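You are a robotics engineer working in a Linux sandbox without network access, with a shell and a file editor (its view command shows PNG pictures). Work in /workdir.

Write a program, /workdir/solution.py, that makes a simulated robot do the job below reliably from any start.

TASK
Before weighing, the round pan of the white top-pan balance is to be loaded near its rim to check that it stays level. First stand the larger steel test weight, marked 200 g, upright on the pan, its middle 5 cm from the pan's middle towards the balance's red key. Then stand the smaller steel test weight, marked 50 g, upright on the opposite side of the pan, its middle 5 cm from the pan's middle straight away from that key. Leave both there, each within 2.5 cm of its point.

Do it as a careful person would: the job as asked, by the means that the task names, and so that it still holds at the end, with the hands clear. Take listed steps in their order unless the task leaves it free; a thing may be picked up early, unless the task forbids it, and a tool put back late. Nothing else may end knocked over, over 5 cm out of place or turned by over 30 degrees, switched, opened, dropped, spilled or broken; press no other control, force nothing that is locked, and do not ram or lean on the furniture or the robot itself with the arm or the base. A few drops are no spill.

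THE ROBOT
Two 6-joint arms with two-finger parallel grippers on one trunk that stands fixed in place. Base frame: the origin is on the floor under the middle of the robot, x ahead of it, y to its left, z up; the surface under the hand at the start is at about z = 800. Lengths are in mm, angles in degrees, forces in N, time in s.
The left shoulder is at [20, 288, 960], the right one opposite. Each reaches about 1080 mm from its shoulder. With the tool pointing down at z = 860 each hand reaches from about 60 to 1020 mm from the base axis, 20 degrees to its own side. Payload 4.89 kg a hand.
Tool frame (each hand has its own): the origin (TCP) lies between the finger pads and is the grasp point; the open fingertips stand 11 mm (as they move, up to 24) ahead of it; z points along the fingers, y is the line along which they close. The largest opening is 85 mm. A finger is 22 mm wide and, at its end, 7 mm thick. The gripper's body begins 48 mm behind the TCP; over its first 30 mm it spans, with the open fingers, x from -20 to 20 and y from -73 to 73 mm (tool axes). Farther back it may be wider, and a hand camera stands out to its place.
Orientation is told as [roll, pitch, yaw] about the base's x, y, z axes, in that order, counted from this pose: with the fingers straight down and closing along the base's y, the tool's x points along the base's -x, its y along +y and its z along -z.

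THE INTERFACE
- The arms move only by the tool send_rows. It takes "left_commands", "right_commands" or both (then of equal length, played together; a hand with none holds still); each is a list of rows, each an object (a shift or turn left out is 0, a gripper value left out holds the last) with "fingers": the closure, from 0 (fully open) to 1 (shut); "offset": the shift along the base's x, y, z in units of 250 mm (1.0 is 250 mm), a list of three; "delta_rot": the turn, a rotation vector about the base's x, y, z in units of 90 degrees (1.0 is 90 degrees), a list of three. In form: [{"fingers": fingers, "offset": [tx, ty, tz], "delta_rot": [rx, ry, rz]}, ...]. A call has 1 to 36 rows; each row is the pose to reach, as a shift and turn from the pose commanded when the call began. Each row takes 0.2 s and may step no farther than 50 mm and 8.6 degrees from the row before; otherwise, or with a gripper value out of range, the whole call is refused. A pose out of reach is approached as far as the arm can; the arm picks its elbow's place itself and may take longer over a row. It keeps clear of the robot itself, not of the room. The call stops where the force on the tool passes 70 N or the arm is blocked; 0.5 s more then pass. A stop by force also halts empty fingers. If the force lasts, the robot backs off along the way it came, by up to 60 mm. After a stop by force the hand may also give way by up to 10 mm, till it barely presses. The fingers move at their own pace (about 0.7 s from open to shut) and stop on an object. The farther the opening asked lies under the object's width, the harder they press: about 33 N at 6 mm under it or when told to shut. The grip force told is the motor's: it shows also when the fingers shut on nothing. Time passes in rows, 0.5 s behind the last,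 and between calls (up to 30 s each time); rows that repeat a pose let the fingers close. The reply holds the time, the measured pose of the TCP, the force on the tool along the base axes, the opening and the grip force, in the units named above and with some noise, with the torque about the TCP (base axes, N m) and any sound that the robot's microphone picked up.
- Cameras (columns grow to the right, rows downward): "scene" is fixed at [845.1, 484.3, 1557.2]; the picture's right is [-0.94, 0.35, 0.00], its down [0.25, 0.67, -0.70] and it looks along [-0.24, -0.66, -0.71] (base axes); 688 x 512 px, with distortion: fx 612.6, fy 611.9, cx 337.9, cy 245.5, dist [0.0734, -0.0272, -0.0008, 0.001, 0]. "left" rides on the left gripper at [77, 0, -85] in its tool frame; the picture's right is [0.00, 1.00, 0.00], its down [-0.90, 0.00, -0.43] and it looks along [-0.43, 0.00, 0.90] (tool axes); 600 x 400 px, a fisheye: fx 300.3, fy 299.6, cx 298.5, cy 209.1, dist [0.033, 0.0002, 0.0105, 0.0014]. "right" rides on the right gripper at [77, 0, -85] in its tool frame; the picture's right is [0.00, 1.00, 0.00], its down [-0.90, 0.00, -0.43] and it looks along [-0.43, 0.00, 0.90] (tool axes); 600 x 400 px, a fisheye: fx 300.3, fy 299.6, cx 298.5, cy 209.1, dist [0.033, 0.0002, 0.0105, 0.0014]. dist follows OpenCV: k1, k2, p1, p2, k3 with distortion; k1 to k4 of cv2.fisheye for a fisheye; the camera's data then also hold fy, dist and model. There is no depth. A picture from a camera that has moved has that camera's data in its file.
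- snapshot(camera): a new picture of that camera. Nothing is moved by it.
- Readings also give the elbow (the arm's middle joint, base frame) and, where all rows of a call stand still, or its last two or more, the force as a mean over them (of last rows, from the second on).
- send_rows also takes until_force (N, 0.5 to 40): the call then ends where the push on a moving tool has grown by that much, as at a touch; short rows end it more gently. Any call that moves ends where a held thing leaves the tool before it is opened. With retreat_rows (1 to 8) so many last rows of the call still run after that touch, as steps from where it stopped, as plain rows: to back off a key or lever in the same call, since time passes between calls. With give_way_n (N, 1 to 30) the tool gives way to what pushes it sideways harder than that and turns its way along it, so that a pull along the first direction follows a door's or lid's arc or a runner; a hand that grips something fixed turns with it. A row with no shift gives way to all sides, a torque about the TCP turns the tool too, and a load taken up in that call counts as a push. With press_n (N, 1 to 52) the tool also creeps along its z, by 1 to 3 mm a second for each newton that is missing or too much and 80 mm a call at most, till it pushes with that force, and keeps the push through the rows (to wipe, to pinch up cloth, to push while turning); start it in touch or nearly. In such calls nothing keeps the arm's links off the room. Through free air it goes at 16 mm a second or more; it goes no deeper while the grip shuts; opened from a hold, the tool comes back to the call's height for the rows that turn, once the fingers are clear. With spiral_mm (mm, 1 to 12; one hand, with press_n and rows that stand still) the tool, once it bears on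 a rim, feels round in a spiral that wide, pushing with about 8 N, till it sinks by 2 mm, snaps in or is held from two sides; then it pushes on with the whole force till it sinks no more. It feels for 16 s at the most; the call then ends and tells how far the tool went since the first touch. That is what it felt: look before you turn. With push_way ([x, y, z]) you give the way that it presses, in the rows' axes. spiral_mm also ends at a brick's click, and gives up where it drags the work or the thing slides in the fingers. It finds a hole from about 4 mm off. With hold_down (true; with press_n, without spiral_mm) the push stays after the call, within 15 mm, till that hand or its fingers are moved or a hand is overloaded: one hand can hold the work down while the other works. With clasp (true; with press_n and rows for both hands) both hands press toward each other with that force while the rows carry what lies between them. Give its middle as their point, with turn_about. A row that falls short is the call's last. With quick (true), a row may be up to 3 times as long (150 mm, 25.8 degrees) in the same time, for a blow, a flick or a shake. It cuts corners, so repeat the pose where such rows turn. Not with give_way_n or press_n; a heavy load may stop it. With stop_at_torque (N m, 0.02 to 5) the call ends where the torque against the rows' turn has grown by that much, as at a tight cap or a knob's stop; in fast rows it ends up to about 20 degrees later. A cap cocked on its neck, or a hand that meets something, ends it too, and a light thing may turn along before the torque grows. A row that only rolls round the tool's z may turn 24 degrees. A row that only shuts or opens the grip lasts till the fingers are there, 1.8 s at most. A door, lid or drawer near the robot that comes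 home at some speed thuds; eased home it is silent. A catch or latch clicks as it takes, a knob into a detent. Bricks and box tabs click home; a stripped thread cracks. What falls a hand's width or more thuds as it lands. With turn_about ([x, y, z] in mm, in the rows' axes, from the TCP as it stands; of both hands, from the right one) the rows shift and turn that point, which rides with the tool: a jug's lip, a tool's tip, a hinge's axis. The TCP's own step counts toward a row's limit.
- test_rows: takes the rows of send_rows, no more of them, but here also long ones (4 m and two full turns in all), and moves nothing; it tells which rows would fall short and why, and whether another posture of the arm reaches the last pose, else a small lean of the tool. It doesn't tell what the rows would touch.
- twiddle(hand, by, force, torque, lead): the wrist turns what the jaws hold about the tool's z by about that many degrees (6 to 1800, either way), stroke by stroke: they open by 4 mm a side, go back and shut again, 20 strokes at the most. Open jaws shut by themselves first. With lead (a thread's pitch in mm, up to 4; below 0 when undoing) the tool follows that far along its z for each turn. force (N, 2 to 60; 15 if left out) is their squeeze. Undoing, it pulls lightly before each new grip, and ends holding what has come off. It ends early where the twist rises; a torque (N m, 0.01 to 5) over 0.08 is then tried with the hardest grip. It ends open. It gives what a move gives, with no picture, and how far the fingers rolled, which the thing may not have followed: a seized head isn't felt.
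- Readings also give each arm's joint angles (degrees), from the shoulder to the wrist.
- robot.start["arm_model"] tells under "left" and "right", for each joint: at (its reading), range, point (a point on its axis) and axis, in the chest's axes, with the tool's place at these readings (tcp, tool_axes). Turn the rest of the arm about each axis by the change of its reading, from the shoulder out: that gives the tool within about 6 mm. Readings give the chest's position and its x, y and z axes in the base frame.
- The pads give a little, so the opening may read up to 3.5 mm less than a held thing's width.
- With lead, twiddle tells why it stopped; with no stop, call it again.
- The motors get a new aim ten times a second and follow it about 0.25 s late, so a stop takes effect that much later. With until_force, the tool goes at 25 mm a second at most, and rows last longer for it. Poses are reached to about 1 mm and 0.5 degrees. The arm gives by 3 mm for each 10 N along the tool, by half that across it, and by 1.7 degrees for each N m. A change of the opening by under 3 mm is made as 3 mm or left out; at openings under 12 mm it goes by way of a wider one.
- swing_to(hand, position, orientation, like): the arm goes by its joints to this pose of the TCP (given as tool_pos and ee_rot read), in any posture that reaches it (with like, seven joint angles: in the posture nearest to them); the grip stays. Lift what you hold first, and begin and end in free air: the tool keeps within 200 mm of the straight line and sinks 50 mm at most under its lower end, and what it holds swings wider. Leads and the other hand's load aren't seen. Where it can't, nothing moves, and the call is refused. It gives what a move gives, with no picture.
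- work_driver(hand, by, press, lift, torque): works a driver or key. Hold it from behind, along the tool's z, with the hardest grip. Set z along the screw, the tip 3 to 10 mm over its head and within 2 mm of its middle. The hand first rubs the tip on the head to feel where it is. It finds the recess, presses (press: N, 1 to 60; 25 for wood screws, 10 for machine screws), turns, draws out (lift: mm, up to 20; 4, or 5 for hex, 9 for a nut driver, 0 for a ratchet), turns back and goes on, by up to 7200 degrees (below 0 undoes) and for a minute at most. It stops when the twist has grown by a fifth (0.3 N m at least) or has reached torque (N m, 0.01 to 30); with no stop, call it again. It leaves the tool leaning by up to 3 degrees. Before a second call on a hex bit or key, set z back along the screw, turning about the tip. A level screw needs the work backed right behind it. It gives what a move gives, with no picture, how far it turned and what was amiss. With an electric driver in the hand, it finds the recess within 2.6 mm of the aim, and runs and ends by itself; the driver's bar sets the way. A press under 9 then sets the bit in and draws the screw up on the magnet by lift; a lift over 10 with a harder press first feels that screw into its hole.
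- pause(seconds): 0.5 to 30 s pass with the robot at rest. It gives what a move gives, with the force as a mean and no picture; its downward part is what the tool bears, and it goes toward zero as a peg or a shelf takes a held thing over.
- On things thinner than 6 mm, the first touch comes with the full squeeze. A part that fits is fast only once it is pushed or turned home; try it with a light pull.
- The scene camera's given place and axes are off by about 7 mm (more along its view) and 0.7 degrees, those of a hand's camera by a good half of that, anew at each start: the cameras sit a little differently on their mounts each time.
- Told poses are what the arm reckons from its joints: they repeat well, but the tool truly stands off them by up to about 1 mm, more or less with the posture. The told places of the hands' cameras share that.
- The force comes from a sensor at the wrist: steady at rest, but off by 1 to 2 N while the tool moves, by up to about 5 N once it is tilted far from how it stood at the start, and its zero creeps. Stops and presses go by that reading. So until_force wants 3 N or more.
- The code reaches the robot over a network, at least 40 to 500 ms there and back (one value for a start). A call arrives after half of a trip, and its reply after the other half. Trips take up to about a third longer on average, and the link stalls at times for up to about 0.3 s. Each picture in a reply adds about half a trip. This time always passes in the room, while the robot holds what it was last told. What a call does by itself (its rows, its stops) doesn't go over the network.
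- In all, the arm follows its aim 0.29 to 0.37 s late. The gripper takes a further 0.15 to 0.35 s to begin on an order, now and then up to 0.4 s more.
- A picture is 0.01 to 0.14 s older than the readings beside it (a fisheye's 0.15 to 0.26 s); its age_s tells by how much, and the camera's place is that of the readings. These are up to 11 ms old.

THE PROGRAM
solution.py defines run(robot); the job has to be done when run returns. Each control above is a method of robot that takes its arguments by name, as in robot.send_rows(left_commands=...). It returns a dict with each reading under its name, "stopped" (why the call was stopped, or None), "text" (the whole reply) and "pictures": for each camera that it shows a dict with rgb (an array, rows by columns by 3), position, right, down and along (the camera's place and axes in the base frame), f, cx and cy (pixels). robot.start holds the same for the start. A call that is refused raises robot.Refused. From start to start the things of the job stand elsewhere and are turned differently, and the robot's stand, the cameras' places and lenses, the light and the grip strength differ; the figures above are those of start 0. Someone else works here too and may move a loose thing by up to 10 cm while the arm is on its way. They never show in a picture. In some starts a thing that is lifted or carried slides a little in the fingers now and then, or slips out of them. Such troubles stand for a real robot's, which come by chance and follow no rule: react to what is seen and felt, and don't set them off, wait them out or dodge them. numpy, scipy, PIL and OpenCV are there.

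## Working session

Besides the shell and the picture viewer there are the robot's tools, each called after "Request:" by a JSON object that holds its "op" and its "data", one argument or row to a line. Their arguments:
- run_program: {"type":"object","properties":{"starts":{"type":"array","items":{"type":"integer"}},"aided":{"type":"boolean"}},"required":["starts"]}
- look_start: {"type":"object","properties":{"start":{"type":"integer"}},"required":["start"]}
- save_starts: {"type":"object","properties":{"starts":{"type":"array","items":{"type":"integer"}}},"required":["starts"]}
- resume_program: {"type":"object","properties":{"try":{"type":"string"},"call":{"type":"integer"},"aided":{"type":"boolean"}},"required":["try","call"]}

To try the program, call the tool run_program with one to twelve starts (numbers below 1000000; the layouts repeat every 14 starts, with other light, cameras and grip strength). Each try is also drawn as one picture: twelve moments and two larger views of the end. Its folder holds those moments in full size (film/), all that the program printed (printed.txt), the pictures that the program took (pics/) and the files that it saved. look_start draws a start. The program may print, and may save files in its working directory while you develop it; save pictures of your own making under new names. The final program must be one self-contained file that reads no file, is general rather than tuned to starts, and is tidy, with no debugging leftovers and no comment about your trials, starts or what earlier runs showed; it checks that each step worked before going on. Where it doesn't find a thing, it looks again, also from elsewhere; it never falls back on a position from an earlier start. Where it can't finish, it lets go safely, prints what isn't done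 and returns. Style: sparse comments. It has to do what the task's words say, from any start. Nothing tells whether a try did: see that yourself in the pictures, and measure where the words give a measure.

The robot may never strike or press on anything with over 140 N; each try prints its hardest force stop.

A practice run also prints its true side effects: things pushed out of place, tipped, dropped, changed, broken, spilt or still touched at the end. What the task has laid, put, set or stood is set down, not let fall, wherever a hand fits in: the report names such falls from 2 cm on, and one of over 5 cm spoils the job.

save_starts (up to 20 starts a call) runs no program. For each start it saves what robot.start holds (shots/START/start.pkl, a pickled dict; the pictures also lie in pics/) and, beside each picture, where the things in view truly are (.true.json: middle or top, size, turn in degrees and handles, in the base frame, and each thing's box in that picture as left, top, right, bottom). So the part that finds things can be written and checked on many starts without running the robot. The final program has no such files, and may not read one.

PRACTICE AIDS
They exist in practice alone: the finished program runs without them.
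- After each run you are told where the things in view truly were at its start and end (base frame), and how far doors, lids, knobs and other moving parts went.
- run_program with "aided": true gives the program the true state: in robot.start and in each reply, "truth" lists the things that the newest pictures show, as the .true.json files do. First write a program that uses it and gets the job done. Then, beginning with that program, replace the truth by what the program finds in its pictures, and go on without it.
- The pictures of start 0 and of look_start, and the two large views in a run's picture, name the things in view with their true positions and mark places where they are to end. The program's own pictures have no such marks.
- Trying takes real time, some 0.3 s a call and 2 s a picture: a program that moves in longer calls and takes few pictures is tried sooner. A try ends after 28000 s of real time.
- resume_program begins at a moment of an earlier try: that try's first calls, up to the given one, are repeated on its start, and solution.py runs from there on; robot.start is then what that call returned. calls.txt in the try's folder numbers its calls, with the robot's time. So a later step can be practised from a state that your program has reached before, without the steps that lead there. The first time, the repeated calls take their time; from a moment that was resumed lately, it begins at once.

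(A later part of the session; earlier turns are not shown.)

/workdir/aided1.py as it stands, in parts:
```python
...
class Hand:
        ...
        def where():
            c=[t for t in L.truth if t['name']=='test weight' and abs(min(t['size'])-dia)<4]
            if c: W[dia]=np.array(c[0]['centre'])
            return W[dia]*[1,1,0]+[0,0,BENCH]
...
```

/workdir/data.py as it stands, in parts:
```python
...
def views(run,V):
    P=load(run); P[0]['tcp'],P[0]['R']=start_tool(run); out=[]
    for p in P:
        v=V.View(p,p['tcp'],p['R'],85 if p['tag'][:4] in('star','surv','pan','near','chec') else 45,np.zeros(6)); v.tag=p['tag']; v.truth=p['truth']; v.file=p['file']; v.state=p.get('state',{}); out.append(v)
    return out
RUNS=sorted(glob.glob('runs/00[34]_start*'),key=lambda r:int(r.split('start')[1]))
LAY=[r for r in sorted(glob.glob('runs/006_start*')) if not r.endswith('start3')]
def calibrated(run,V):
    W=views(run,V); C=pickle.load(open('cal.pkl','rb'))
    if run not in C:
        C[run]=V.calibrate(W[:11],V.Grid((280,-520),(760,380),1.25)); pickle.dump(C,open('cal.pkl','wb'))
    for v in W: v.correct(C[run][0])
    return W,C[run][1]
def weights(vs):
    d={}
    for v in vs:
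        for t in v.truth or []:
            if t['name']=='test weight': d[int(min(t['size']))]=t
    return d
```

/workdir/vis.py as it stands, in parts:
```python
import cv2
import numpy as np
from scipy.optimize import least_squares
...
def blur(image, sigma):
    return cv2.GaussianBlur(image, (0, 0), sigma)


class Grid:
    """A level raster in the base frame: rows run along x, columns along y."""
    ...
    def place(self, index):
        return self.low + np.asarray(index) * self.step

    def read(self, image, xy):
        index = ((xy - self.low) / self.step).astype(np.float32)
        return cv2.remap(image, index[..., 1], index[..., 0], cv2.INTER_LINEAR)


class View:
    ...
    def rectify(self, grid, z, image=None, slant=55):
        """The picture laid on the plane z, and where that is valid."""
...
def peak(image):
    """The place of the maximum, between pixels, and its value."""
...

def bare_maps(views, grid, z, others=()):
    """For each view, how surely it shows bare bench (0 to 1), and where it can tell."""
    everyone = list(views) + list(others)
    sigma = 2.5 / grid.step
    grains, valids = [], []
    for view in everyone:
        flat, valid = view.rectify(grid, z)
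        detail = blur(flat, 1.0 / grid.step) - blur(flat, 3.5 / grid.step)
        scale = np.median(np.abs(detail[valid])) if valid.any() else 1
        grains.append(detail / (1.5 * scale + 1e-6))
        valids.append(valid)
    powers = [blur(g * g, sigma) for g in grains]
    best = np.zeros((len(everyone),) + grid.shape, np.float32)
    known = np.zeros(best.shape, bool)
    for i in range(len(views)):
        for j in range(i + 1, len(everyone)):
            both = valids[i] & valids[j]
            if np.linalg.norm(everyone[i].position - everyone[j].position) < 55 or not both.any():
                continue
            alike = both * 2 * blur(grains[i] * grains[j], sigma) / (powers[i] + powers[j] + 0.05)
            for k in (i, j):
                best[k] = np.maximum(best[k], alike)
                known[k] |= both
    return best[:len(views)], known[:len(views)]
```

View /workdir/pics/m.png

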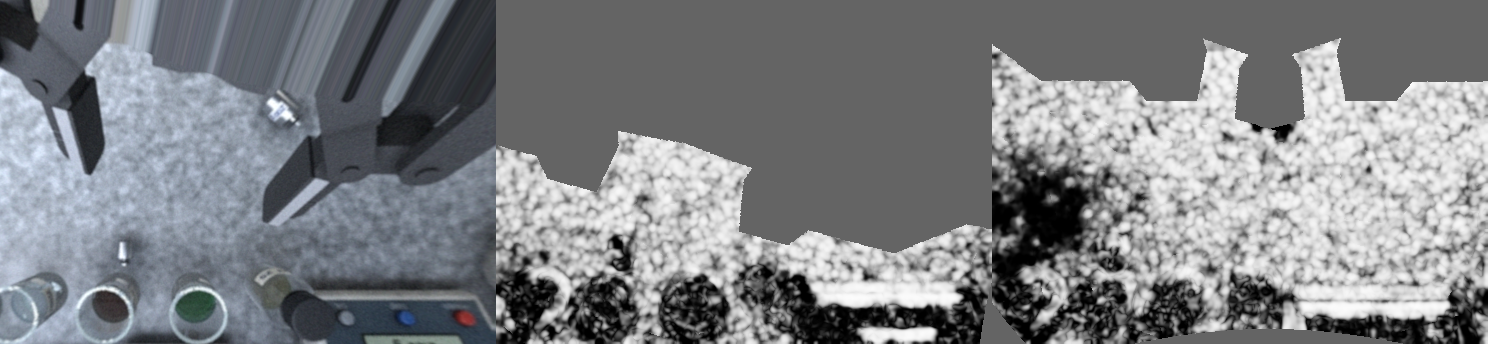

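```bash
cd /workdir; python3 - <<'E'
s=open('vis.py').read()
s=s[:s.index("def bare_maps")]
s+='''class Kind:
    """A test weight: a cylinder with a neck and a knob."""

    def __init__(self, name, radius, height):
        self.name, self.radius, self.height = name, radius, height
        self.body = 0.72 * height

    def outline(self, along, across):
        """Distance from the outline of the weight's side view, negative inside."""
        parts = []
        for low, high, share in ((0, 0.72, 1), (0.6, 0.9, 0.42), (0.86, 1, 0.66)):
            u = np.abs(along + self.height * (1 - low - high) / 2) - self.height * (high - low) / 2
            v = np.abs(across) - self.radius * share
            parts.append(np.hypot(np.maximum(u, 0), np.maximum(v, 0)) + np.minimum(np.maximum(u, v), 0))
        return np.min(parts, 0)


LARGE, SMALL = Kind("200 g", 15.2, 45.0), Kind("50 g", 9.6, 28.3)
P=dict(sg=1.0,sw=2.5,eps=0.1,lo=0.45,hi=0.85,se=0.8,c=1.5,we=1.0,band=0.7,ring=6)


def slopes(image, sigma):
    smooth = blur(image, sigma)
    return cv2.Sobel(smooth, -1, 0, 1), cv2.Sobel(smooth, -1, 1, 0)


class Scene:
    """What several views show over a floor: where edges agree at a height, and where the space is empty."""

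    def __init__(self, views, grid, floor, textured=True):
        self.views, self.grid, self.floor = views, grid, floor
        self.wide = Grid(grid.low - 60, grid.place(grid.shape) + 60, max(grid.step, 0.8))
        self.bare = self.match_floor() if textured else None

    def match_floor(self):
        """For each view, how surely it shows the floor's own grain (0 to 1; NaN where it can't tell)."""
        window = P['sw'] / self.wide.step
        fields = []
        for view in self.views:
            flat, valid = view.rectify(self.wide, self.floor)
            gx, gy = slopes(flat - blur(flat, 2 * window), P['sg'] / self.wide.step)
            scale = np.median(np.hypot(gx, gy)[valid]) + 1e-6 if valid.any() else 1
            fields.append((gx / scale, gy / scale, valid))
        best = np.full((len(fields),) + self.wide.shape, np.nan, np.float32)
        for i, j in combinations(range(len(fields)), 2):
            base = (self.views[j].position - self.views[i].position)[:2]
            both = fields[i][2] & fields[j][2]
            if np.linalg.norm(base) < 55 or not both.any():
                continue
            ux, uy = (base / np.linalg.norm(base)).tolist()
            a, b = (ux * fields[k][0] + uy * fields[k][1] for k in (i, j))
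            alike = np.where(both, 2 * blur(a * b, window) / (blur(a * a + b * b, window) + P['eps']), np.nan)
            best[i], best[j] = np.fmax(best[i], alike), np.fmax(best[j], alike)
        return np.clip((best - P['lo']) / (P['hi'] - P['lo']), 0, 1)

    def rays(self, height):
        """For each view, the bareness of the floor behind the points at this height."""
        for view, bare in zip(self.views, self.bare):
            eye, drop = view.position[:2], view.position[2] - self.floor
            yield self.wide.read(bare, eye + (self.grid.xy - eye) * drop / (drop - height), np.nan)

    def emptiness(self, height):
        rays = np.array(list(self.rays(height)))
        return ((np.nansum(rays, 0) + 0.3) / (np.isfinite(rays).sum(0) + 0.5)).astype(np.float32)

    def edges(self, height):
        """The mean edge direction (as cosine and sine of twice its angle) on the plane at this height."""
        total, count = np.zeros((2,) + self.grid.shape, np.float32), np.zeros(self.grid.shape, np.float32)
        for view in self.views:
            flat, valid = view.rectify(self.grid, self.floor + height)
            if valid.any():
                gx, gy = slopes(flat, P['se'] / self.grid.step)
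                power = gx * gx + gy * gy
                share = valid / (power + P['c'] * np.median(power[valid]) + 1e-8)
                total += np.array([gx * gx - gy * gy, 2 * gx * gy]) * share
                count += valid
        return total / (count + 0.5)

    def along(self, edges, distance):
        """How well the edges follow a contour, given as a distance map, for each place of that contour."""
        band = np.exp(-0.5 * (distance / P['band']) ** 2)
        gx, gy = np.gradient(distance / self.grid.step)
        kernels = (gx * gx - gy * gy, 2 * gx * gy)
        return sum(cv2.filter2D(e, -1, k * band / band.sum(), borderType=cv2.BORDER_CONSTANT) for e, k in zip(edges, kernels))

    def apart(self, emptiness, distance):
        """How well a shape is filled, with empty space around it."""
        inside, around = distance < 0.5, (distance > 2) & (distance < 2 + P['ring'])
        return cv2.filter2D(emptiness, -1, around / around.sum() - inside / inside.sum())

    def scores(self, kind, turns=24):
        half = np.ceil((kind.height * 0.65 + 10) / self.grid.step)
        x, y = np.mgrid[-half:half + 1, -half:half + 1] * self.grid.step
        ring = np.hypot(x, y)
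        edge = (self.along(self.edges(kind.body), ring - kind.radius)
                + self.along(self.edges(0.96 * kind.height), ring - 0.66 * kind.radius)) / 2
        yield None, edge, (self.apart(self.emptiness(kind.body / 2), ring - kind.radius) if self.bare is not None else edge*0)
        edges = self.edges(kind.radius)
        empty = self.emptiness(kind.radius) if self.bare is not None else None
        for angle in np.arange(turns) * 360 / turns:
            c, s = np.cos(np.radians(angle)), np.sin(np.radians(angle))
            distance = kind.outline(c * x + s * y, c * y - s * x)
            e=self.along(edges, distance)
            yield angle, e, (self.apart(empty, distance) if empty is not None else e*0)
'''
s=s.replace("import cv2\n","from itertools import combinations\n\nimport cv2\n")
s=s.replace("def read(self, image, xy):","def read(self, image, xy, outside=0.0):").replace("index[..., 0], cv2.INTER_LINEAR)","index[..., 0], cv2.INTER_LINEAR, borderValue=outside)")
open('vis.py','w').write(s)
E
cat > sets.py <<'E'
import vis as V
from data import *
def sets():
    near,surv=[],[]
    for run in RUNS:
        W,z=calibrated(run,V); S=[v for v in W if v.tag=='survey']; T=weights(S)
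        surv.append((run[5:],S,z,[(d,np.array(t['centre']),None) for d,t in T.items()]))
        N=[v for v in W if v.tag=='near']
        for d,vs in ((31,N[:5]),(19,N[5:10])): near.append((run[5:],vs[:4],z,d,np.array(T[d]['centre']),None))
    for run in LAY:
        W,z=calibrated(run,V)
        for r in (0,1):
            A=[v for v in W if v.state.get('round')==r]; S=[v for v in A if v.tag=='survey'][:10]; 
            tr=[]
            for d in (31,19):
                vs=[v for v in A if v.tag=='near%d'%d]; t=weights(vs)[d]; c=np.array(t['centre']); a=vs[0].state[str(d)][1] if t['tilt']>45 else None
                near.append((run[5:]+vs[0].state[str(d)][0],vs,z if c[2]<850 else 872,d,c,a))
                if c[2]<850: tr.append((d,c,a))
            surv.append((run[5:],S,z,tr))
    return near,surv
E
cat > t_n.py <<'E'
import vis as V,time,sys
from data import *
from sets import sets
near,surv=sets()
for a in sys.argv[1:]: k,v=a.split('='); V.P[k]=float(v)
t=time.time()
for name,vs,z,d,c,ang in near:
    sc=V.Scene(vs,V.Grid.around(c+[3,-4,0],55,0.7),z,z<850)
    H=[]
    for kd,kind in ((31,V.LARGE),(19,V.SMALL)):
        for a,e,r in sc.scores(kind,36):
            tot=(V.P['we']*e+r)[35:-35,35:-35]; idx,val=V.peak(tot); i=tuple(np.round(idx).astype(int)+35)
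            H.append((val,kd,a,sc.grid.place(idx+35),e[i],r[i]))
    H.sort(key=lambda h:-h[0]); b=H[0]
    def same(h,kd,a): return h[1]==kd and ((h[2] is None and a is None) or (h[2] is not None and a is not None and abs((h[2]-a+180)%360-180)<45))
    ok=same(b,d,ang); o=[h for h in H if not same(h,d,ang)][0]; g=[h for h in H if same(h,d,ang)][0]
    print(f'{name[4:]:13}',d,'  ' if ok else 'XX','s %.2f e %.2f r %.2f'%(g[0],g[4],g[5]),np.round(g[3]-c[:2],1),'' if ang is None else round((g[2]-ang+180)%360-180),'| %.2f'%o[0],o[1],'up' if o[2] is None else ('ly' if ang is None else round((o[2]-ang)%360)),'e %.2f'%o[4])
print(time.time()-t)
E
python3 t_n.py
```

```text
start0        31    s 0.66 e 0.48 r 0.18 [ 0.3 -0.7]  | 0.65 31 ly e 0.15
start0        19    s 0.86 e 0.36 r 0.50 [ 0.6 -0.3]  | 0.85 19 ly e 0.18
start1        31    s 0.78 e 0.40 r 0.38 [-1.8 -0.8]  | 0.73 31 ly e 0.14
start1        19    s 0.84 e 0.32 r 0.51 [-2.1 -0.9]  | 0.83 19 ly e 0.12
start2        31    s 0.79 e 0.51 r 0.28 [-1.8 -0.5]  | 0.71 31 ly e 0.13
start2        19    s 0.87 e 0.41 r 0.46 [-1.4 -1.4]  | 0.74 19 ly e 0.16
start3        31    s 0.76 e 0.48 r 0.28 [-0.5 -0.6]  | 0.66 31 ly e 0.10
start3        19    s 0.83 e 0.42 r 0.41 [10.6 17.3]  | 0.78 19 ly e 0.11
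start4        31    s 0.81 e 0.50 r 0.31 [-1.  -0.8]  | 0.70 31 ly e 0.12
start4        19    s 0.77 e 0.37 r 0.40 [-0.5 -0. ]  | 0.72 19 ly e 0.13
start5        31    s 0.80 e 0.41 r 0.40 [-0.2 -0.2]  | 0.73 31 ly e 0.11
start5        19    s 0.85 e 0.33 r 0.52 [ 0.2 -0.6]  | 0.82 19 ly e 0.13
start6        31    s 0.78 e 0.51 r 0.26 [ 0.5 -0.8]  | 0.70 31 ly e 0.12
start6        19 XX s 0.70 e 0.42 r 0.28 [ 0.5 -1.3]  | 0.74 31 up e 0.13
start7        31    s 0.80 e 0.45 r 0.35 [ 0.1 -1.4]  | 0.70 31 ly e 0.11
start7        19    s 0.74 e 0.38 r 0.36 [ 1.5 -1.5]  | 0.73 19 ly e 0.12
start8        31    s 0.74 e 0.48 r 0.25 [-1.6 -0.2]  | 0.65 31 ly e 0.10
start8        19 XX s 0.76 e 0.39 r 0.37 [-1.4 -0.3]  | 0.77 31 up e 0.12
start9        31    s 0.83 e 0.48 r 0.35 [-0.4 -0. ]  | 0.72 31 ly e 0.09
start9        19    s 0.86 e 0.45 r 0.41 [ 7.2 -3.4]  | 0.77 19 ly e 0.12
start10       31    s 0.81 e 0.43 r 0.38 [-0.1 -2.4]  | 0.71 31 ly e 0.12
start10       19    s 0.83 e 0.33 r 0.50 [ 1.6 -1.6]  | 0.82 19 ly e 0.19
start11       31    s 0.77 e 0.47 r 0.30 [-0.6 -0.2]  | 0.72 31 ly e 0.12
start11       19    s 0.80 e 0.39 r 0.41 [-0.3 -0. ]  | 0.73 19 ly e 0.09
start12       31    s 0.81 e 0.49 r 0.32 [-0.3  0.8]  | 0.68 31 ly e 0.12
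start12       19    s 0.82 e 0.40 r 0.42 [0.  0.7]  | 0.76 19 ly e 0.11
start13       31    s 0.84 e 0.46 r 0.38 [-0.2 -0.8]  | 0.72 31 ly e 0.08
start13       19    s 0.91 e 0.42 r 0.49 [-0.4 -1.1]  | 0.85 19 ly e 0.19
start11front  31 XX s 0.47 e 0.11 r 0.36 [-11.3  -2.7] -22 | 0.52 31 178 e 0.19
start11pan    19    s 0.37 e 0.37 r 0.00 [-0.6  0.1] 2 | 0.34 19 182 e 0.34
start11free   31    s 0.53 e 0.10 r 0.42 [-3.5 -8.1] -18 | 0.52 31 182 e 0.13
start11glass  19 XX s 0.55 e 0.15 r 0.40 [-5.6  2.2] 21 | 0.60 19 181 e 0.21
start13pan    31    s 0.37 e 0.37 r 0.00 [-1.1 -1.9] 1 | 0.28 19 up e 0.28
start13front  19    s 0.61 e 0.16 r 0.45 [-0.3 -0.1] 0 | 0.61 31 up e 0.09
start13glass  31 XX s 0.61 e 0.17 r 0.44 [-1.4  0. ] 5 | 0.67 31 175 e 0.19
start13free   19    s 0.78 e 0.19 r 0.59 [-0.8 -1.8] 5 | 0.74 19 215 e 0.17
start2free    31    s 0.70 e 0.22 r 0.48 [-2.7 -0.3] 3 | 0.64 31 183 e 0.21
start2pan     19    s 0.37 e 0.37 r 0.00 [-1.2 -0.7] 3 | 0.36 19 183 e 0.36
start2front   31    s 0.56 e 0.26 r 0.30 [-0.7 -0.9] -2 | 0.51 19 108 e 0.09
start2glass   19    s 0.69 e 0.18 r 0.51 [-0.3  1.2] -4 | 0.68 19 176 e 0.16
start5front   31    s 0.73 e 0.27 r 0.47 [ 0.1 -0.3] 1 | 0.62 31 181 e 0.15
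start5pan     19    s 0.41 e 0.41 r 0.00 [-0.5 -1. ] 2 | 0.32 19 182 e 0.32
start5free    31    s 0.73 e 0.17 r 0.56 [-0.1 -0. ] 4 | 0.69 31 184 e 0.16
start5glass   19 XX s 0.71 e 0.17 r 0.55 [ 4.6 -0.5] 12 | 0.75 19 192 e 0.21
start6free    31 XX s 0.60 e 0.16 r 0.44 [ 1.1 -0.9] -2 | 0.60 31 178 e 0.18
start6pan     19    s 0.38 e 0.38 r 0.00 [ 1.  -0.8] -5 | 0.32 19 175 e 0.32
start6front   31    s 0.59 e 0.24 r 0.36 [ 0.8 -0.7] -1 | 0.55 31 179 e 0.18
start6glass   19 XX s 0.57 e 0.13 r 0.44 [ 0.6 -0.7] 1 | 0.61 19 191 e 0.15
start8free    31    s 0.69 e 0.16 r 0.52 [-1.3  0.7] 5 | 0.63 31 185 e 0.16
start8front   19 XX s 0.63 e 0.19 r 0.44 [-8.2 -0.1] 13 | 0.65 19 183 e 0.23
start8pan     31    s 0.34 e 0.34 r 0.00 [-2.8 -0.3] 4 | 0.29 31 174 e 0.29
start8glass   19 XX s 0.63 e 0.17 r 0.46 [-2.2  0.1] 1 | 0.66 19 171 e 0.17
27.807833671569824
```

```bash
cd /workdir && ls -la && cat vis.py
```

```text
total 104
drwxr-xr-x  6 agent agent  4096 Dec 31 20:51 .
drwxr-xr-x 22 root  root   4096 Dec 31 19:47 ..
-rw-r--r--  1 agent agent  4395 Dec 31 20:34 aided1.py
-rw-r--r--  1 agent agent  2683 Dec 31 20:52 cal.pkl
-rw-r--r--  1 agent agent  2080 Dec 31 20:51 data.py
-rw-r--r--  1 agent agent   585 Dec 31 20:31 held.py
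-rw-r--r--  1 agent agent  5904 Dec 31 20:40 lay.py
-rw-r--r--  1 agent agent   790 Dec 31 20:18 mont.py
-rw-r--r--  1 agent agent  1198 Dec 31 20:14 ov.py
drwxr-xr-x  2 agent agent  4096 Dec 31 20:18 pics
drwxr-xr-x 25 agent agent  4096 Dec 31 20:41 runs
-rw-r--r--  1 agent agent   988 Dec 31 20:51 sets.py
drwxr-xr-x 22 agent agent  4096 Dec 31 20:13 shots
-rw-r--r--  1 agent agent  5904 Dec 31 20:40 solution.py
drwxr-xr-x  3 agent agent  4096 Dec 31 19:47 start0
-rw-r--r--  1 agent agent   414 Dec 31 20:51 t_b.py
-rw-r--r--  1 agent agent   466 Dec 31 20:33 t_cal.py
-rw-r--r--  1 agent agent  1097 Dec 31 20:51 t_n.py
-rw-r--r--  1 agent agent   616 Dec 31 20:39 t_prof.py
-rw-r--r--  1 agent agent 12131 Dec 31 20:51 vis.py
from itertools import combinations

import cv2
import numpy as np
from scipy.optimize import least_squares
from scipy.spatial.transform import Rotation

BENCH = 800.0


def blur(image, sigma):
    return cv2.GaussianBlur(image, (0, 0), sigma)


class Grid:
    """A level raster in the base frame: rows run along x, columns along y."""

    def __init__(self, low, high, step):
        self.low, self.step = np.array(low[:2], float), step
        xs, ys = (np.arange(low[i], high[i], step, dtype=np.float32) for i in (0, 1))
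        self.xy = np.stack(np.meshgrid(xs, ys, indexing="ij"), -1)
        self.shape = self.xy.shape[:2]

    @classmethod
    def around(cls, point, half, step):
        return cls(point[:2] - half, point[:2] + half, step)

    def at(self, z):
        return np.dstack([self.xy, np.full(self.shape, z, np.float32)])

    def place(self, index):
        return self.low + np.asarray(index) * self.step

    def read(self, image, xy, outside=0.0):
        index = ((xy - self.low) / self.step).astype(np.float32)
        return cv2.remap(image, index[..., 1], index[..., 0], cv2.INTER_LINEAR, borderValue=outside)


class View:
    """A hand camera's picture, with the gripper masked out."""

    def __init__(self, picture, tcp, tool, opening, mount):
        self.rgb = np.ascontiguousarray(picture["rgb"])
        self.grey = np.log(self.rgb.astype(np.float32).mean(2) + 12)
        self.focal = np.array([picture["f"], picture["fy"]], np.float32)
        self.middle = np.array([picture["cx"], picture["cy"]], np.float32)
        self.dist = [float(k) for k in picture["dist"]]
        self.told = np.array(picture["position"]), np.array([picture[k] for k in ("right", "down", "along")]).T
        self.correct(mount)
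        self.clear = np.zeros(self.grey.shape, np.float32)
        self.clear[3:-3, 3:-3] = 1
        gap = opening / 2 - 6
        for side in (-1, 1):
            for xs, ys, zs in (((-16, 16), (gap, gap + 24), (-30, 30 - opening / 6)),
                               ((-24, 24), (gap, 85), (-70, -12)), ((-30, 30), (0, 85), (-75, -42))):
                corners = np.array([[x, side * y, z] for x in xs for y in ys for z in zs])
                cv2.fillConvexPoly(self.clear, cv2.convexHull(self.project(tcp + corners @ tool.T).astype(np.int32)), 0)

    def correct(self, mount):
        position, axes = self.told
        self.position = position + axes @ mount[:3]
        self.axes = axes @ Rotation.from_rotvec(mount[3:], degrees=True).as_matrix()

    def project(self, points):
        local = (points - self.position).astype(np.float32) @ self.axes.astype(np.float32)
        radius = np.hypot(local[..., 0], local[..., 1]) + 1e-6
        angle = np.minimum(np.arctan2(radius, local[..., 2]), 1.5)
        k1, k2, k3, k4 = self.dist
        a2 = angle * angle
        bent = angle * (1 + a2 * (k1 + a2 * (k2 + a2 * (k3 + a2 * k4))))
        return local[..., :2] * (bent / radius)[..., None] * self.focal + self.middle

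    def rectify(self, grid, z, image=None, slant=55):
        """The picture laid on the plane z, and where that is valid."""
        points = grid.at(z)
        pixels = self.project(points)
        flat = cv2.remap(self.grey if image is None else image, pixels, None, cv2.INTER_CUBIC,
                         borderMode=cv2.BORDER_REPLICATE)
        off = grid.xy - self.position[:2].astype(np.float32)
        steep = np.hypot(off[..., 0], off[..., 1]) < (self.position[2] - z) * np.tan(np.radians(slant))
        return flat, (cv2.remap(self.clear, pixels, None, cv2.INTER_LINEAR) > 0.99) & steep


def grain(view, grid, z):
    flat, valid = view.rectify(grid, z)
    return blur(flat, 1.2 / grid.step) - blur(flat, 5 / grid.step), valid


def calibrate(views, grid):
    """The camera's offset on its mount and the bench's height, from the bench's grain seen in pairs of views."""
    flats = [grain(v, grid, BENCH) for v in views]
    size, search = int(20 / grid.step), int(15 / grid.step)
    wide = 2 * (size + search) + 1
    inner = [cv2.erode(valid.astype(np.uint8), np.ones((wide, wide)), borderValue=0) for _, valid in flats]
    pairs = []
    for row in range(0, grid.shape[0], size * 2):
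        for col in range(0, grid.shape[1], size * 2):
            seen = [i for i in range(len(views)) if inner[i][row, col]]
            for i, j in ((i, j) for i in seen for j in seen if i < j):
                patch = flats[i][0][row - size:row + size + 1, col - size:col + size + 1]
                area = flats[j][0][row - wide // 2:row + wide // 2 + 1, col - wide // 2:col + wide // 2 + 1]
                match = cv2.matchTemplate(area, patch, cv2.TM_CCOEFF_NORMED)
                index, best = peak(match)
                if best > 0.7 and np.abs(index - search).max() < search - 1:
                    pairs.append((i, j, *grid.place((row, col)), *grid.place(index - search + (row, col))))
    if len(pairs) < 30:
        return np.zeros(6), BENCH
    pairs = np.array(pairs)
    which = pairs[:, :2].astype(int)
    spots = np.dstack([pairs[:, 2:].reshape(-1, 2, 2), np.full(which.shape, BENCH)])
    origins = np.array([v.position for v in views])[which]
    axes = np.array([v.axes for v in views])[which]
    rays = np.einsum("nkji,nkj->nki", axes, spots - origins)

    def errors(x):
        starts = origins + axes @ x[:3] + x[7:].reshape(-1, 3)[which]
        ways = np.einsum("nkij,nkj->nki", axes, rays @ Rotation.from_rotvec(x[3:6], degrees=True).as_matrix().T)
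        hits = starts[..., :2] + ways[..., :2] * (BENCH + x[6] - starts[..., 2:]) / ways[..., 2:]
        miss = (hits[:, 0] - hits[:, 1]).ravel()
        return np.r_[np.sign(miss) * np.sqrt(np.log1p((miss / 0.7) ** 2)), x[:3] / 3, x[3:6] / 0.4, x[6] / 1.5, x[7:] / 0.4]

    x = least_squares(errors, np.zeros(7 + 3 * len(views)), max_nfev=30).x
    global DBG; DBG=(len(pairs),x,np.median(np.abs(errors(x*0)[:2*len(pairs)])),np.median(np.abs(errors(x)[:2*len(pairs)])),np.median(np.abs(errors(np.r_[x[:7],x[7:]*0])[:2*len(pairs)])),(which==0).sum())
    return x[:6], BENCH + x[6]


def peak(image):
    """The place of the maximum, between pixels, and its value."""
    index = np.array(np.unravel_index(np.argmax(image), image.shape))
    place = index.astype(float)
    for axis, step in enumerate(np.eye(2, dtype=int)):
        if 0 < index[axis] < image.shape[axis] - 1:
            before, top, after = (image[tuple(index + k * step)] for k in (-1, 0, 1))
            place[axis] += 0.5 * (after - before) / max(2 * top - before - after, 1e-9)
    return place, float(image[tuple(index)])


class Kind:
    """A test weight: a cylinder with a neck and a knob."""

    def __init__(self, name, radius, height):
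        self.name, self.radius, self.height = name, radius, height
        self.body = 0.72 * height

    def outline(self, along, across):
        """Distance from the outline of the weight's side view, negative inside."""
        parts = []
        for low, high, share in ((0, 0.72, 1), (0.6, 0.9, 0.42), (0.86, 1, 0.66)):
            u = np.abs(along + self.height * (1 - low - high) / 2) - self.height * (high - low) / 2
            v = np.abs(across) - self.radius * share
            parts.append(np.hypot(np.maximum(u, 0), np.maximum(v, 0)) + np.minimum(np.maximum(u, v), 0))
        return np.min(parts, 0)


LARGE, SMALL = Kind("200 g", 15.2, 45.0), Kind("50 g", 9.6, 28.3)
P=dict(sg=1.0,sw=2.5,eps=0.1,lo=0.45,hi=0.85,se=0.8,c=1.5,we=1.0,band=0.7,ring=6)


def slopes(image, sigma):
    smooth = blur(image, sigma)
    return cv2.Sobel(smooth, -1, 0, 1), cv2.Sobel(smooth, -1, 1, 0)


class Scene:
    """What several views show over a floor: where edges agree at a height, and where the space is empty."""

    def __init__(self, views, grid, floor, textured=True):
        self.views, self.grid, self.floor = views, grid, floor
        self.wide = Grid(grid.low - 60, grid.place(grid.shape) + 60, max(grid.step, 0.8))
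        self.bare = self.match_floor() if textured else None

    def match_floor(self):
        """For each view, how surely it shows the floor's own grain (0 to 1; NaN where it can't tell)."""
        window = P['sw'] / self.wide.step
        fields = []
        for view in self.views:
            flat, valid = view.rectify(self.wide, self.floor)
            gx, gy = slopes(flat - blur(flat, 2 * window), P['sg'] / self.wide.step)
            scale = np.median(np.hypot(gx, gy)[valid]) + 1e-6 if valid.any() else 1
            fields.append((gx / scale, gy / scale, valid))
        best = np.full((len(fields),) + self.wide.shape, np.nan, np.float32)
        for i, j in combinations(range(len(fields)), 2):
            base = (self.views[j].position - self.views[i].position)[:2]
            both = fields[i][2] & fields[j][2]
            if np.linalg.norm(base) < 55 or not both.any():
                continue
            ux, uy = (base / np.linalg.norm(base)).tolist()
            a, b = (ux * fields[k][0] + uy * fields[k][1] for k in (i, j))
            alike = np.where(both, 2 * blur(a * b, window) / (blur(a * a + b * b, window) + P['eps']), np.nan)
            best[i], best[j] = np.fmax(best[i], alike), np.fmax(best[j], alike)
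        return np.clip((best - P['lo']) / (P['hi'] - P['lo']), 0, 1)

    def rays(self, height):
        """For each view, the bareness of the floor behind the points at this height."""
        for view, bare in zip(self.views, self.bare):
            eye, drop = view.position[:2], view.position[2] - self.floor
            yield self.wide.read(bare, eye + (self.grid.xy - eye) * drop / (drop - height), np.nan)

    def emptiness(self, height):
        rays = np.array(list(self.rays(height)))
        return ((np.nansum(rays, 0) + 0.3) / (np.isfinite(rays).sum(0) + 0.5)).astype(np.float32)

    def edges(self, height):
        """The mean edge direction (as cosine and sine of twice its angle) on the plane at this height."""
        total, count = np.zeros((2,) + self.grid.shape, np.float32), np.zeros(self.grid.shape, np.float32)
        for view in self.views:
            flat, valid = view.rectify(self.grid, self.floor + height)
            if valid.any():
                gx, gy = slopes(flat, P['se'] / self.grid.step)
                power = gx * gx + gy * gy
                share = valid / (power + P['c'] * np.median(power[valid]) + 1e-8)
                total += np.array([gx * gx - gy * gy, 2 * gx * gy]) * share
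                count += valid
        return total / (count + 0.5)

    def along(self, edges, distance):
        """How well the edges follow a contour, given as a distance map, for each place of that contour."""
        band = np.exp(-0.5 * (distance / P['band']) ** 2)
        gx, gy = np.gradient(distance / self.grid.step)
        kernels = (gx * gx - gy * gy, 2 * gx * gy)
        return sum(cv2.filter2D(e, -1, k * band / band.sum(), borderType=cv2.BORDER_CONSTANT) for e, k in zip(edges, kernels))

    def apart(self, emptiness, distance):
        """How well a shape is filled, with empty space around it."""
        inside, around = distance < 0.5, (distance > 2) & (distance < 2 + P['ring'])
        return cv2.filter2D(emptiness, -1, around / around.sum() - inside / inside.sum())

    def scores(self, kind, turns=24):
        half = np.ceil((kind.height * 0.65 + 10) / self.grid.step)
        x, y = np.mgrid[-half:half + 1, -half:half + 1] * self.grid.step
        ring = np.hypot(x, y)
        edge = (self.along(self.edges(kind.body), ring - kind.radius)
                + self.along(self.edges(0.96 * kind.height), ring - 0.66 * kind.radius)) / 2
        yield None, edge, (self.apart(self.emptiness(kind.body / 2), ring - kind.radius) if self.bare is not None else edge*0)
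        edges = self.edges(kind.radius)
        empty = self.emptiness(kind.radius) if self.bare is not None else None
        for angle in np.arange(turns) * 360 / turns:
            c, s = np.cos(np.radians(angle)), np.sin(np.radians(angle))
            distance = kind.outline(c * x + s * y, c * y - s * x)
            e=self.along(edges, distance)
            yield angle, e, (self.apart(empty, distance) if empty is not None else e*0)
```

```bash
cd /workdir && cat lay.py && cat data.py && cat sets.py && cat t_n.py && cat mont.py && ls runs
```

```text
import numpy as np, json
from scipy.spatial.transform import Rotation as Rot
BENCH=800.
def att(az,tilt):
    return Rot.from_euler('yz',[-tilt,az],degrees=True).as_matrix()@np.diag([1.,-1,-1])
def unit(az): return np.array([np.cos(np.radians(az)),np.sin(np.radians(az)),0.])
class Hand:
    def __init__(s,robot,name):
        s.r=robot; s.n=name; s.last=robot.start; s.az=180. if name=='left' else -180.; s.tilt=0.
    @property
    def pos(s): return np.array(s.last[s.n+'_tool_pos'])
    @property
    def R(s): return Rot.from_euler('xyz',s.last[s.n+'_ee_rot'],degrees=True).as_matrix()@np.diag([-1.,1,-1])
    def go(s,p,az=None,tilt=None,f=None,step=35,hold=2,**k):
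        az=s.az if az is None else az; tilt=s.tilt if tilt is None else tilt
        a=np.r_[s.pos,s.az,s.tilt]; b=np.r_[p,az,tilt]; d=b-a
        n=int(max(1,np.ceil(np.linalg.norm(d[:3])/step),np.ceil(np.hypot(*d[3:])/7.5)))
        way=[a+d*(i+1)/n for i in range(n)]
        while way:
            part,way=way[:20],way[20:]
            rows=[dict(offset=list((w[:3]-s.pos)/250),delta_rot=list(Rot.from_matrix(att(*w[3:])@s.R.T).as_rotvec(degrees=True)/90)) for w in part]
            if f is not None:
                for r in rows: r['fingers']=f
            if not way: rows+=rows[-1:]*hold
            s.last=s.r.send_rows(**{s.n+'_commands':rows},**k)
            if s.last['stopped']: break
        s.az,s.tilt=az,tilt
        l=s.last;h=s.n
        W=[(t['centre'],t['tilt']) for t in l.get('truth',[]) if t['name']=='test weight']
        P(h[0],np.round(p),l['time_s'],l['stopped'],l[h+'_tool_pos'],l[h+'_ee_rot'],l[h+'_joint angles'][-1],'w',l[h+'_gripper_width'],l[h+'_finger_force'],l.get(h+'_mean force'),l[h+'_torque'],W,[x for x in l['text'].split('\n') if 'sound' in x or 'heard' in x])
    def snap(s,tag):
        r=s.r.snapshot(camera=s.n); p=r['pictures'][s.n]
        s.truth=r.get('truth')
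        LOG.append(dict(tag=tag,pos=list(s.pos),R=s.R.tolist(),cam=list(p['position']),truth=s.truth,state=dict(STATE)))
        json.dump(LOG,open('log.json','w'))
LOG=[]
STATE={}
def P(*a):
    with open('out.txt','a') as f: print(*a,file=f)
def run(robot):
    L,Rh=Hand(robot,'left'),Hand(robot,'right')
    T=robot.start['truth']
    pan=np.array([t['top'] for t in T if t['name']=='top pan balance pan'][0]); key=pan+[-159,65,-33]
    W={t['size'][0]:np.array(t['centre']) for t in T if t['name']=='test weight'}
    Rh.go([420,-700,1250])
    L.go([500,200,1100],25,30)

    json.dump([list(L.r.start['left_tool_pos']),list(L.r.start['left_ee_rot'])],open('start.json','w'))
    rng=np.random.default_rng(int(robot.start['left_tool_pos'][0]*10))
    def survey():
        L.go(L.pos*[1,1,0]+[0,0,1000]); L.go([500,100,1000],15,30,f=0)
        for x,y,az in [(580,190,15),(580,60,5),(580,-70,-5),(580,-200,-15),(560,-330,-30),(430,-330,-30),(440,-200,-15),(440,-70,0),(440,60,15),(440,190,25)]:
            L.go([x,y,990],az,30); L.snap('survey')
    def corner(az,t,Lt=24):
        R=att(az,t); return Lt*R[:,2]-np.sign(t)*11*R[:,0]
    def true(c):
        L.snap('x'); return min([np.array(t['centre']) for t in L.truth if t['name']=='test weight'],key=lambda q:np.linalg.norm(q-c))
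    survey()
    spot=pan*[1,1,0]+[-380,110,800]; D={}
    for dia,dst,az in ((31,spot,20),(19,spot+[0,-75,0],15)):
        w=W[dia]*[1,1,0]+[0,0,800]
        L.go(w+[0,0,150],-10,50,f=1-(dia+26)/85)
        g=w+[0,0,2]+unit(-10)*(-dia/2+2)-corner(-10,50)
        L.go(g+[0,0,40]); L.go(g,step=10); L.go(g,f=1,hold=4); L.go(g+[0,0,70])
        L.go(dst+[0,0,110],az); L.go(dst+[0,0,110],az,-40); L.go(dst+[0,0,40])
        L.go(dst+[0,0,15],step=1.5,hold=0,until_force=4); L.go(L.pos,f=1-(dia+26)/85,hold=4)
        L.go(L.pos+[0,0,120],step=15); L.go(dst+[-30,0,150],az,30); W[dia]=true(dst); D[dia]=az
    for rnd in range(2):
        kinds=list(rng.permutation(['free','front','pan','glass'])[:2]) if rnd==0 else [k for k in rng.permutation(['free','front','pan','glass']) if k not in kinds]
        for dia,kind in zip((31,19),kinds):
            r=dia/2; H=dia*1.46; c=W[dia].astype(float); az=D[dia]; t=30 if c[2]>850 or c[0]>pan[0]-270 and c[1]<pan[1]-150 or kind in('pan','glass') else 0
            if t and abs(az-20)>45 or (not t and 0): kind='free' if kind in('pan','glass') else kind; t=0 if c[2]<850 else t
            floor=c[2]-r
            if kind=='free': az2=rng.uniform(-10,300) if not t else rng.uniform(0,60); dst=pan*[1,1,0]+[rng.uniform(-440,-340),rng.uniform(-250,-60),800]
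            if kind=='front':
                az2=rng.choice([rng.uniform(0,50),rng.uniform(140,220)]) if not t else rng.uniform(0,40)
                e=abs(np.cos(np.radians(az2)))*H/2+abs(np.sin(np.radians(az2)))*(r+22)
                dst=pan*[1,1,0]+[-183-e,rng.uniform(-25,40),800]
            if kind=='pan': az2=rng.uniform(0,40); dst=pan+[rng.uniform(-50,-35),rng.uniform(-10,35),0]
            if kind=='glass': az2=rng.uniform(-15,10); dst=pan*[1,1,0]+[-206-H/2-rng.uniform(0,8),rng.uniform(-330,-200),800]
            def tcp(p,fl,az): return p*[1,1,0]+[0,0,fl+2]-unit(az)*(H*.14+(5 if t else 0))-corner(az,t)
            g=tcp(c,floor,az)
            L.go(g*[1,1,0]+[0,0,1000],az,t,f=1-(dia+22)/85); L.go(g+[0,0,30]); L.go(g,step=10); L.go(g,f=1,hold=4); L.go(g*[1,1,0]+[0,0,960])
            g=tcp(dst,dst[2],az2)
            L.go(g*[1,1,0]+[0,0,970],az2); L.go(g+[0,0,8]); L.go(g+[0,0,-8],step=1.5,hold=0,until_force=4); L.go(L.pos,f=1-(dia+12)/85,hold=4)
            L.go(L.pos*[1,1,0]+[0,0,1000],step=20); W[dia]=true(dst); D[dia]=az2; STATE[dia]=[kind,az2]
        STATE['round']=rnd
        survey()
        for dia in (31,19):
            c=W[dia]; fl=800 if c[2]<850 else 872; az=10 if c[1]>0 else -5
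            for d in [(-70,0),(-10,75),(50,0),(-10,-75),(0,0)]:
                L.go([c[0]-24+d[0],c[1]+d[1],max(935,fl+100)],az,30,f=0); L.snap('near%d'%dia)
            L.go(L.pos*[1,1,0]+[0,0,1000])
import json,glob,cv2,numpy as np,os
def loadpic(f):
    d=json.load(open(f[:-4]+'.json'))
    for k in ('position','right','down','along','dist'): d[k]=np.array(d[k])
    d['rgb']=cv2.imread(f)[:,:,::-1].copy(); d['file']=f
    return d
def load(run,hand='left'):
    log=json.load(open(run+'/log.json'))
    fs=sorted(glob.glob(run+f'/pics/*_{hand}.png'))
    out=[]
    p=loadpic(fs[0]); p['tag']='start'; p['truth']=[]; out.append(p)
    for f,l in zip(fs[1:],log):
        p=loadpic(f); assert np.allclose(p['position'],l['cam'],atol=.2)
        p.update(state=l.get('state',{}),tag=l['tag'],truth=l['truth'],tcp=np.array(l['pos']),R=np.array(l['R'])); out.append(p)
    return out
import pickle
from scipy.spatial.transform import Rotation as Rot
def start_tool(run):
    if os.path.exists(run+'/start.json'):
        a,b=json.load(open(run+'/start.json')); return np.array(a),Rot.from_euler('xyz',b,degrees=True).as_matrix()@np.diag([-1.,1,-1])
    s=int(run.rstrip('/').split('start')[1]); st=pickle.load(open(f'shots/{s}/start.pkl','rb'))
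    return np.array(st['left_tool_pos']),Rot.from_euler('xyz',st['left_ee_rot'],degrees=True).as_matrix()@np.diag([-1.,1,-1])
def views(run,V):
    P=load(run); P[0]['tcp'],P[0]['R']=start_tool(run); out=[]
    for p in P:
        v=V.View(p,p['tcp'],p['R'],85 if p['tag'][:4] in('star','surv','pan','near','chec') else 45,np.zeros(6)); v.tag=p['tag']; v.truth=p['truth']; v.file=p['file']; v.state=p.get('state',{}); out.append(v)
    return out
RUNS=sorted(glob.glob('runs/00[34]_start*'),key=lambda r:int(r.split('start')[1]))

LAY=[r for r in sorted(glob.glob('runs/006_start*')) if not r.endswith('start3')]
def calibrated(run,V):
    W=views(run,V); C=pickle.load(open('cal.pkl','rb'))
    if run not in C:
        C[run]=V.calibrate(W[:11],V.Grid((280,-520),(760,380),1.25)); pickle.dump(C,open('cal.pkl','wb'))
    for v in W: v.correct(C[run][0])
    return W,C[run][1]
def weights(vs):
    d={}
    for v in vs:
        for t in v.truth or []:
            if t['name']=='test weight': d[int(min(t['size']))]=t
    return d
import vis as V
from data import *
def sets():
    near,surv=[],[]
    for run in RUNS:
        W,z=calibrated(run,V); S=[v for v in W if v.tag=='survey']; T=weights(S)
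        surv.append((run[5:],S,z,[(d,np.array(t['centre']),None) for d,t in T.items()]))
        N=[v for v in W if v.tag=='near']
        for d,vs in ((31,N[:5]),(19,N[5:10])): near.append((run[5:],vs[:4],z,d,np.array(T[d]['centre']),None))
    for run in LAY:
        W,z=calibrated(run,V)
        for r in (0,1):
            A=[v for v in W if v.state.get('round')==r]; S=[v for v in A if v.tag=='survey'][:10]; 
            tr=[]
            for d in (31,19):
                vs=[v for v in A if v.tag=='near%d'%d]; t=weights(vs)[d]; c=np.array(t['centre']); a=vs[0].state[str(d)][1] if t['tilt']>45 else None
                near.append((run[5:]+vs[0].state[str(d)][0],vs,z if c[2]<850 else 872,d,c,a))
                if c[2]<850: tr.append((d,c,a))
            surv.append((run[5:],S,z,tr))
    return near,surv
import vis as V,time,sys
from data import *
from sets import sets
near,surv=sets()
for a in sys.argv[1:]: k,v=a.split('='); V.P[k]=float(v)
t=time.time()
for name,vs,z,d,c,ang in near:
    sc=V.Scene(vs,V.Grid.around(c+[3,-4,0],55,0.7),z,z<850)
    H=[]
    for kd,kind in ((31,V.LARGE),(19,V.SMALL)):
        for a,e,r in sc.scores(kind,36):
            tot=(V.P['we']*e+r)[35:-35,35:-35]; idx,val=V.peak(tot); i=tuple(np.round(idx).astype(int)+35)
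            H.append((val,kd,a,sc.grid.place(idx+35),e[i],r[i]))
    H.sort(key=lambda h:-h[0]); b=H[0]
    def same(h,kd,a): return h[1]==kd and ((h[2] is None and a is None) or (h[2] is not None and a is not None and abs((h[2]-a+180)%360-180)<45))
    ok=same(b,d,ang); o=[h for h in H if not same(h,d,ang)][0]; g=[h for h in H if same(h,d,ang)][0]
    print(f'{name[4:]:13}',d,'  ' if ok else 'XX','s %.2f e %.2f r %.2f'%(g[0],g[4],g[5]),np.round(g[3]-c[:2],1),'' if ang is None else round((g[2]-ang+180)%360-180),'| %.2f'%o[0],o[1],'up' if o[2] is None else ('ly' if ang is None else round((o[2]-ang)%360)),'e %.2f'%o[4])
print(time.time()-t)
import sys,cv2,numpy as np,os
def mont(files,out,cols=3,scale=1.0):
    ims=[]
    for f in files:
        im=cv2.imread(f) if isinstance(f,str) else f
        im=cv2.resize(im,None,fx=scale,fy=scale,interpolation=cv2.INTER_AREA if scale<1 else cv2.INTER_CUBIC)
        if isinstance(f,str): cv2.putText(im,os.path.basename(f)[:-4],(3,14),0,.5,(0,255,255),1)
        if im.ndim==2: im=cv2.cvtColor(im,cv2.COLOR_GRAY2BGR)
        ims.append(im)
    h=max(i.shape[0] for i in ims); w=max(i.shape[1] for i in ims)
    rows=-(-len(ims)//cols); M=np.zeros((rows*h,cols*w,3),np.uint8)
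    for k,i in enumerate(ims): M[k//cols*h:k//cols*h+i.shape[0],k%cols*w:k%cols*w+i.shape[1]]=i
    cv2.imwrite(out,M)
if __name__=='__main__': mont(sys.argv[4:],sys.argv[1],int(sys.argv[2]),float(sys.argv[3]))
002_start0
003_start0
003_start6
004_start1
004_start10
004_start11
004_start12
004_start13
004_start2
004_start3
004_start4
004_start5
004_start7
004_start8
004_start9
005_start0
006_start11
006_start13
006_start2
006_start3
006_start5
006_start6
006_start8
```

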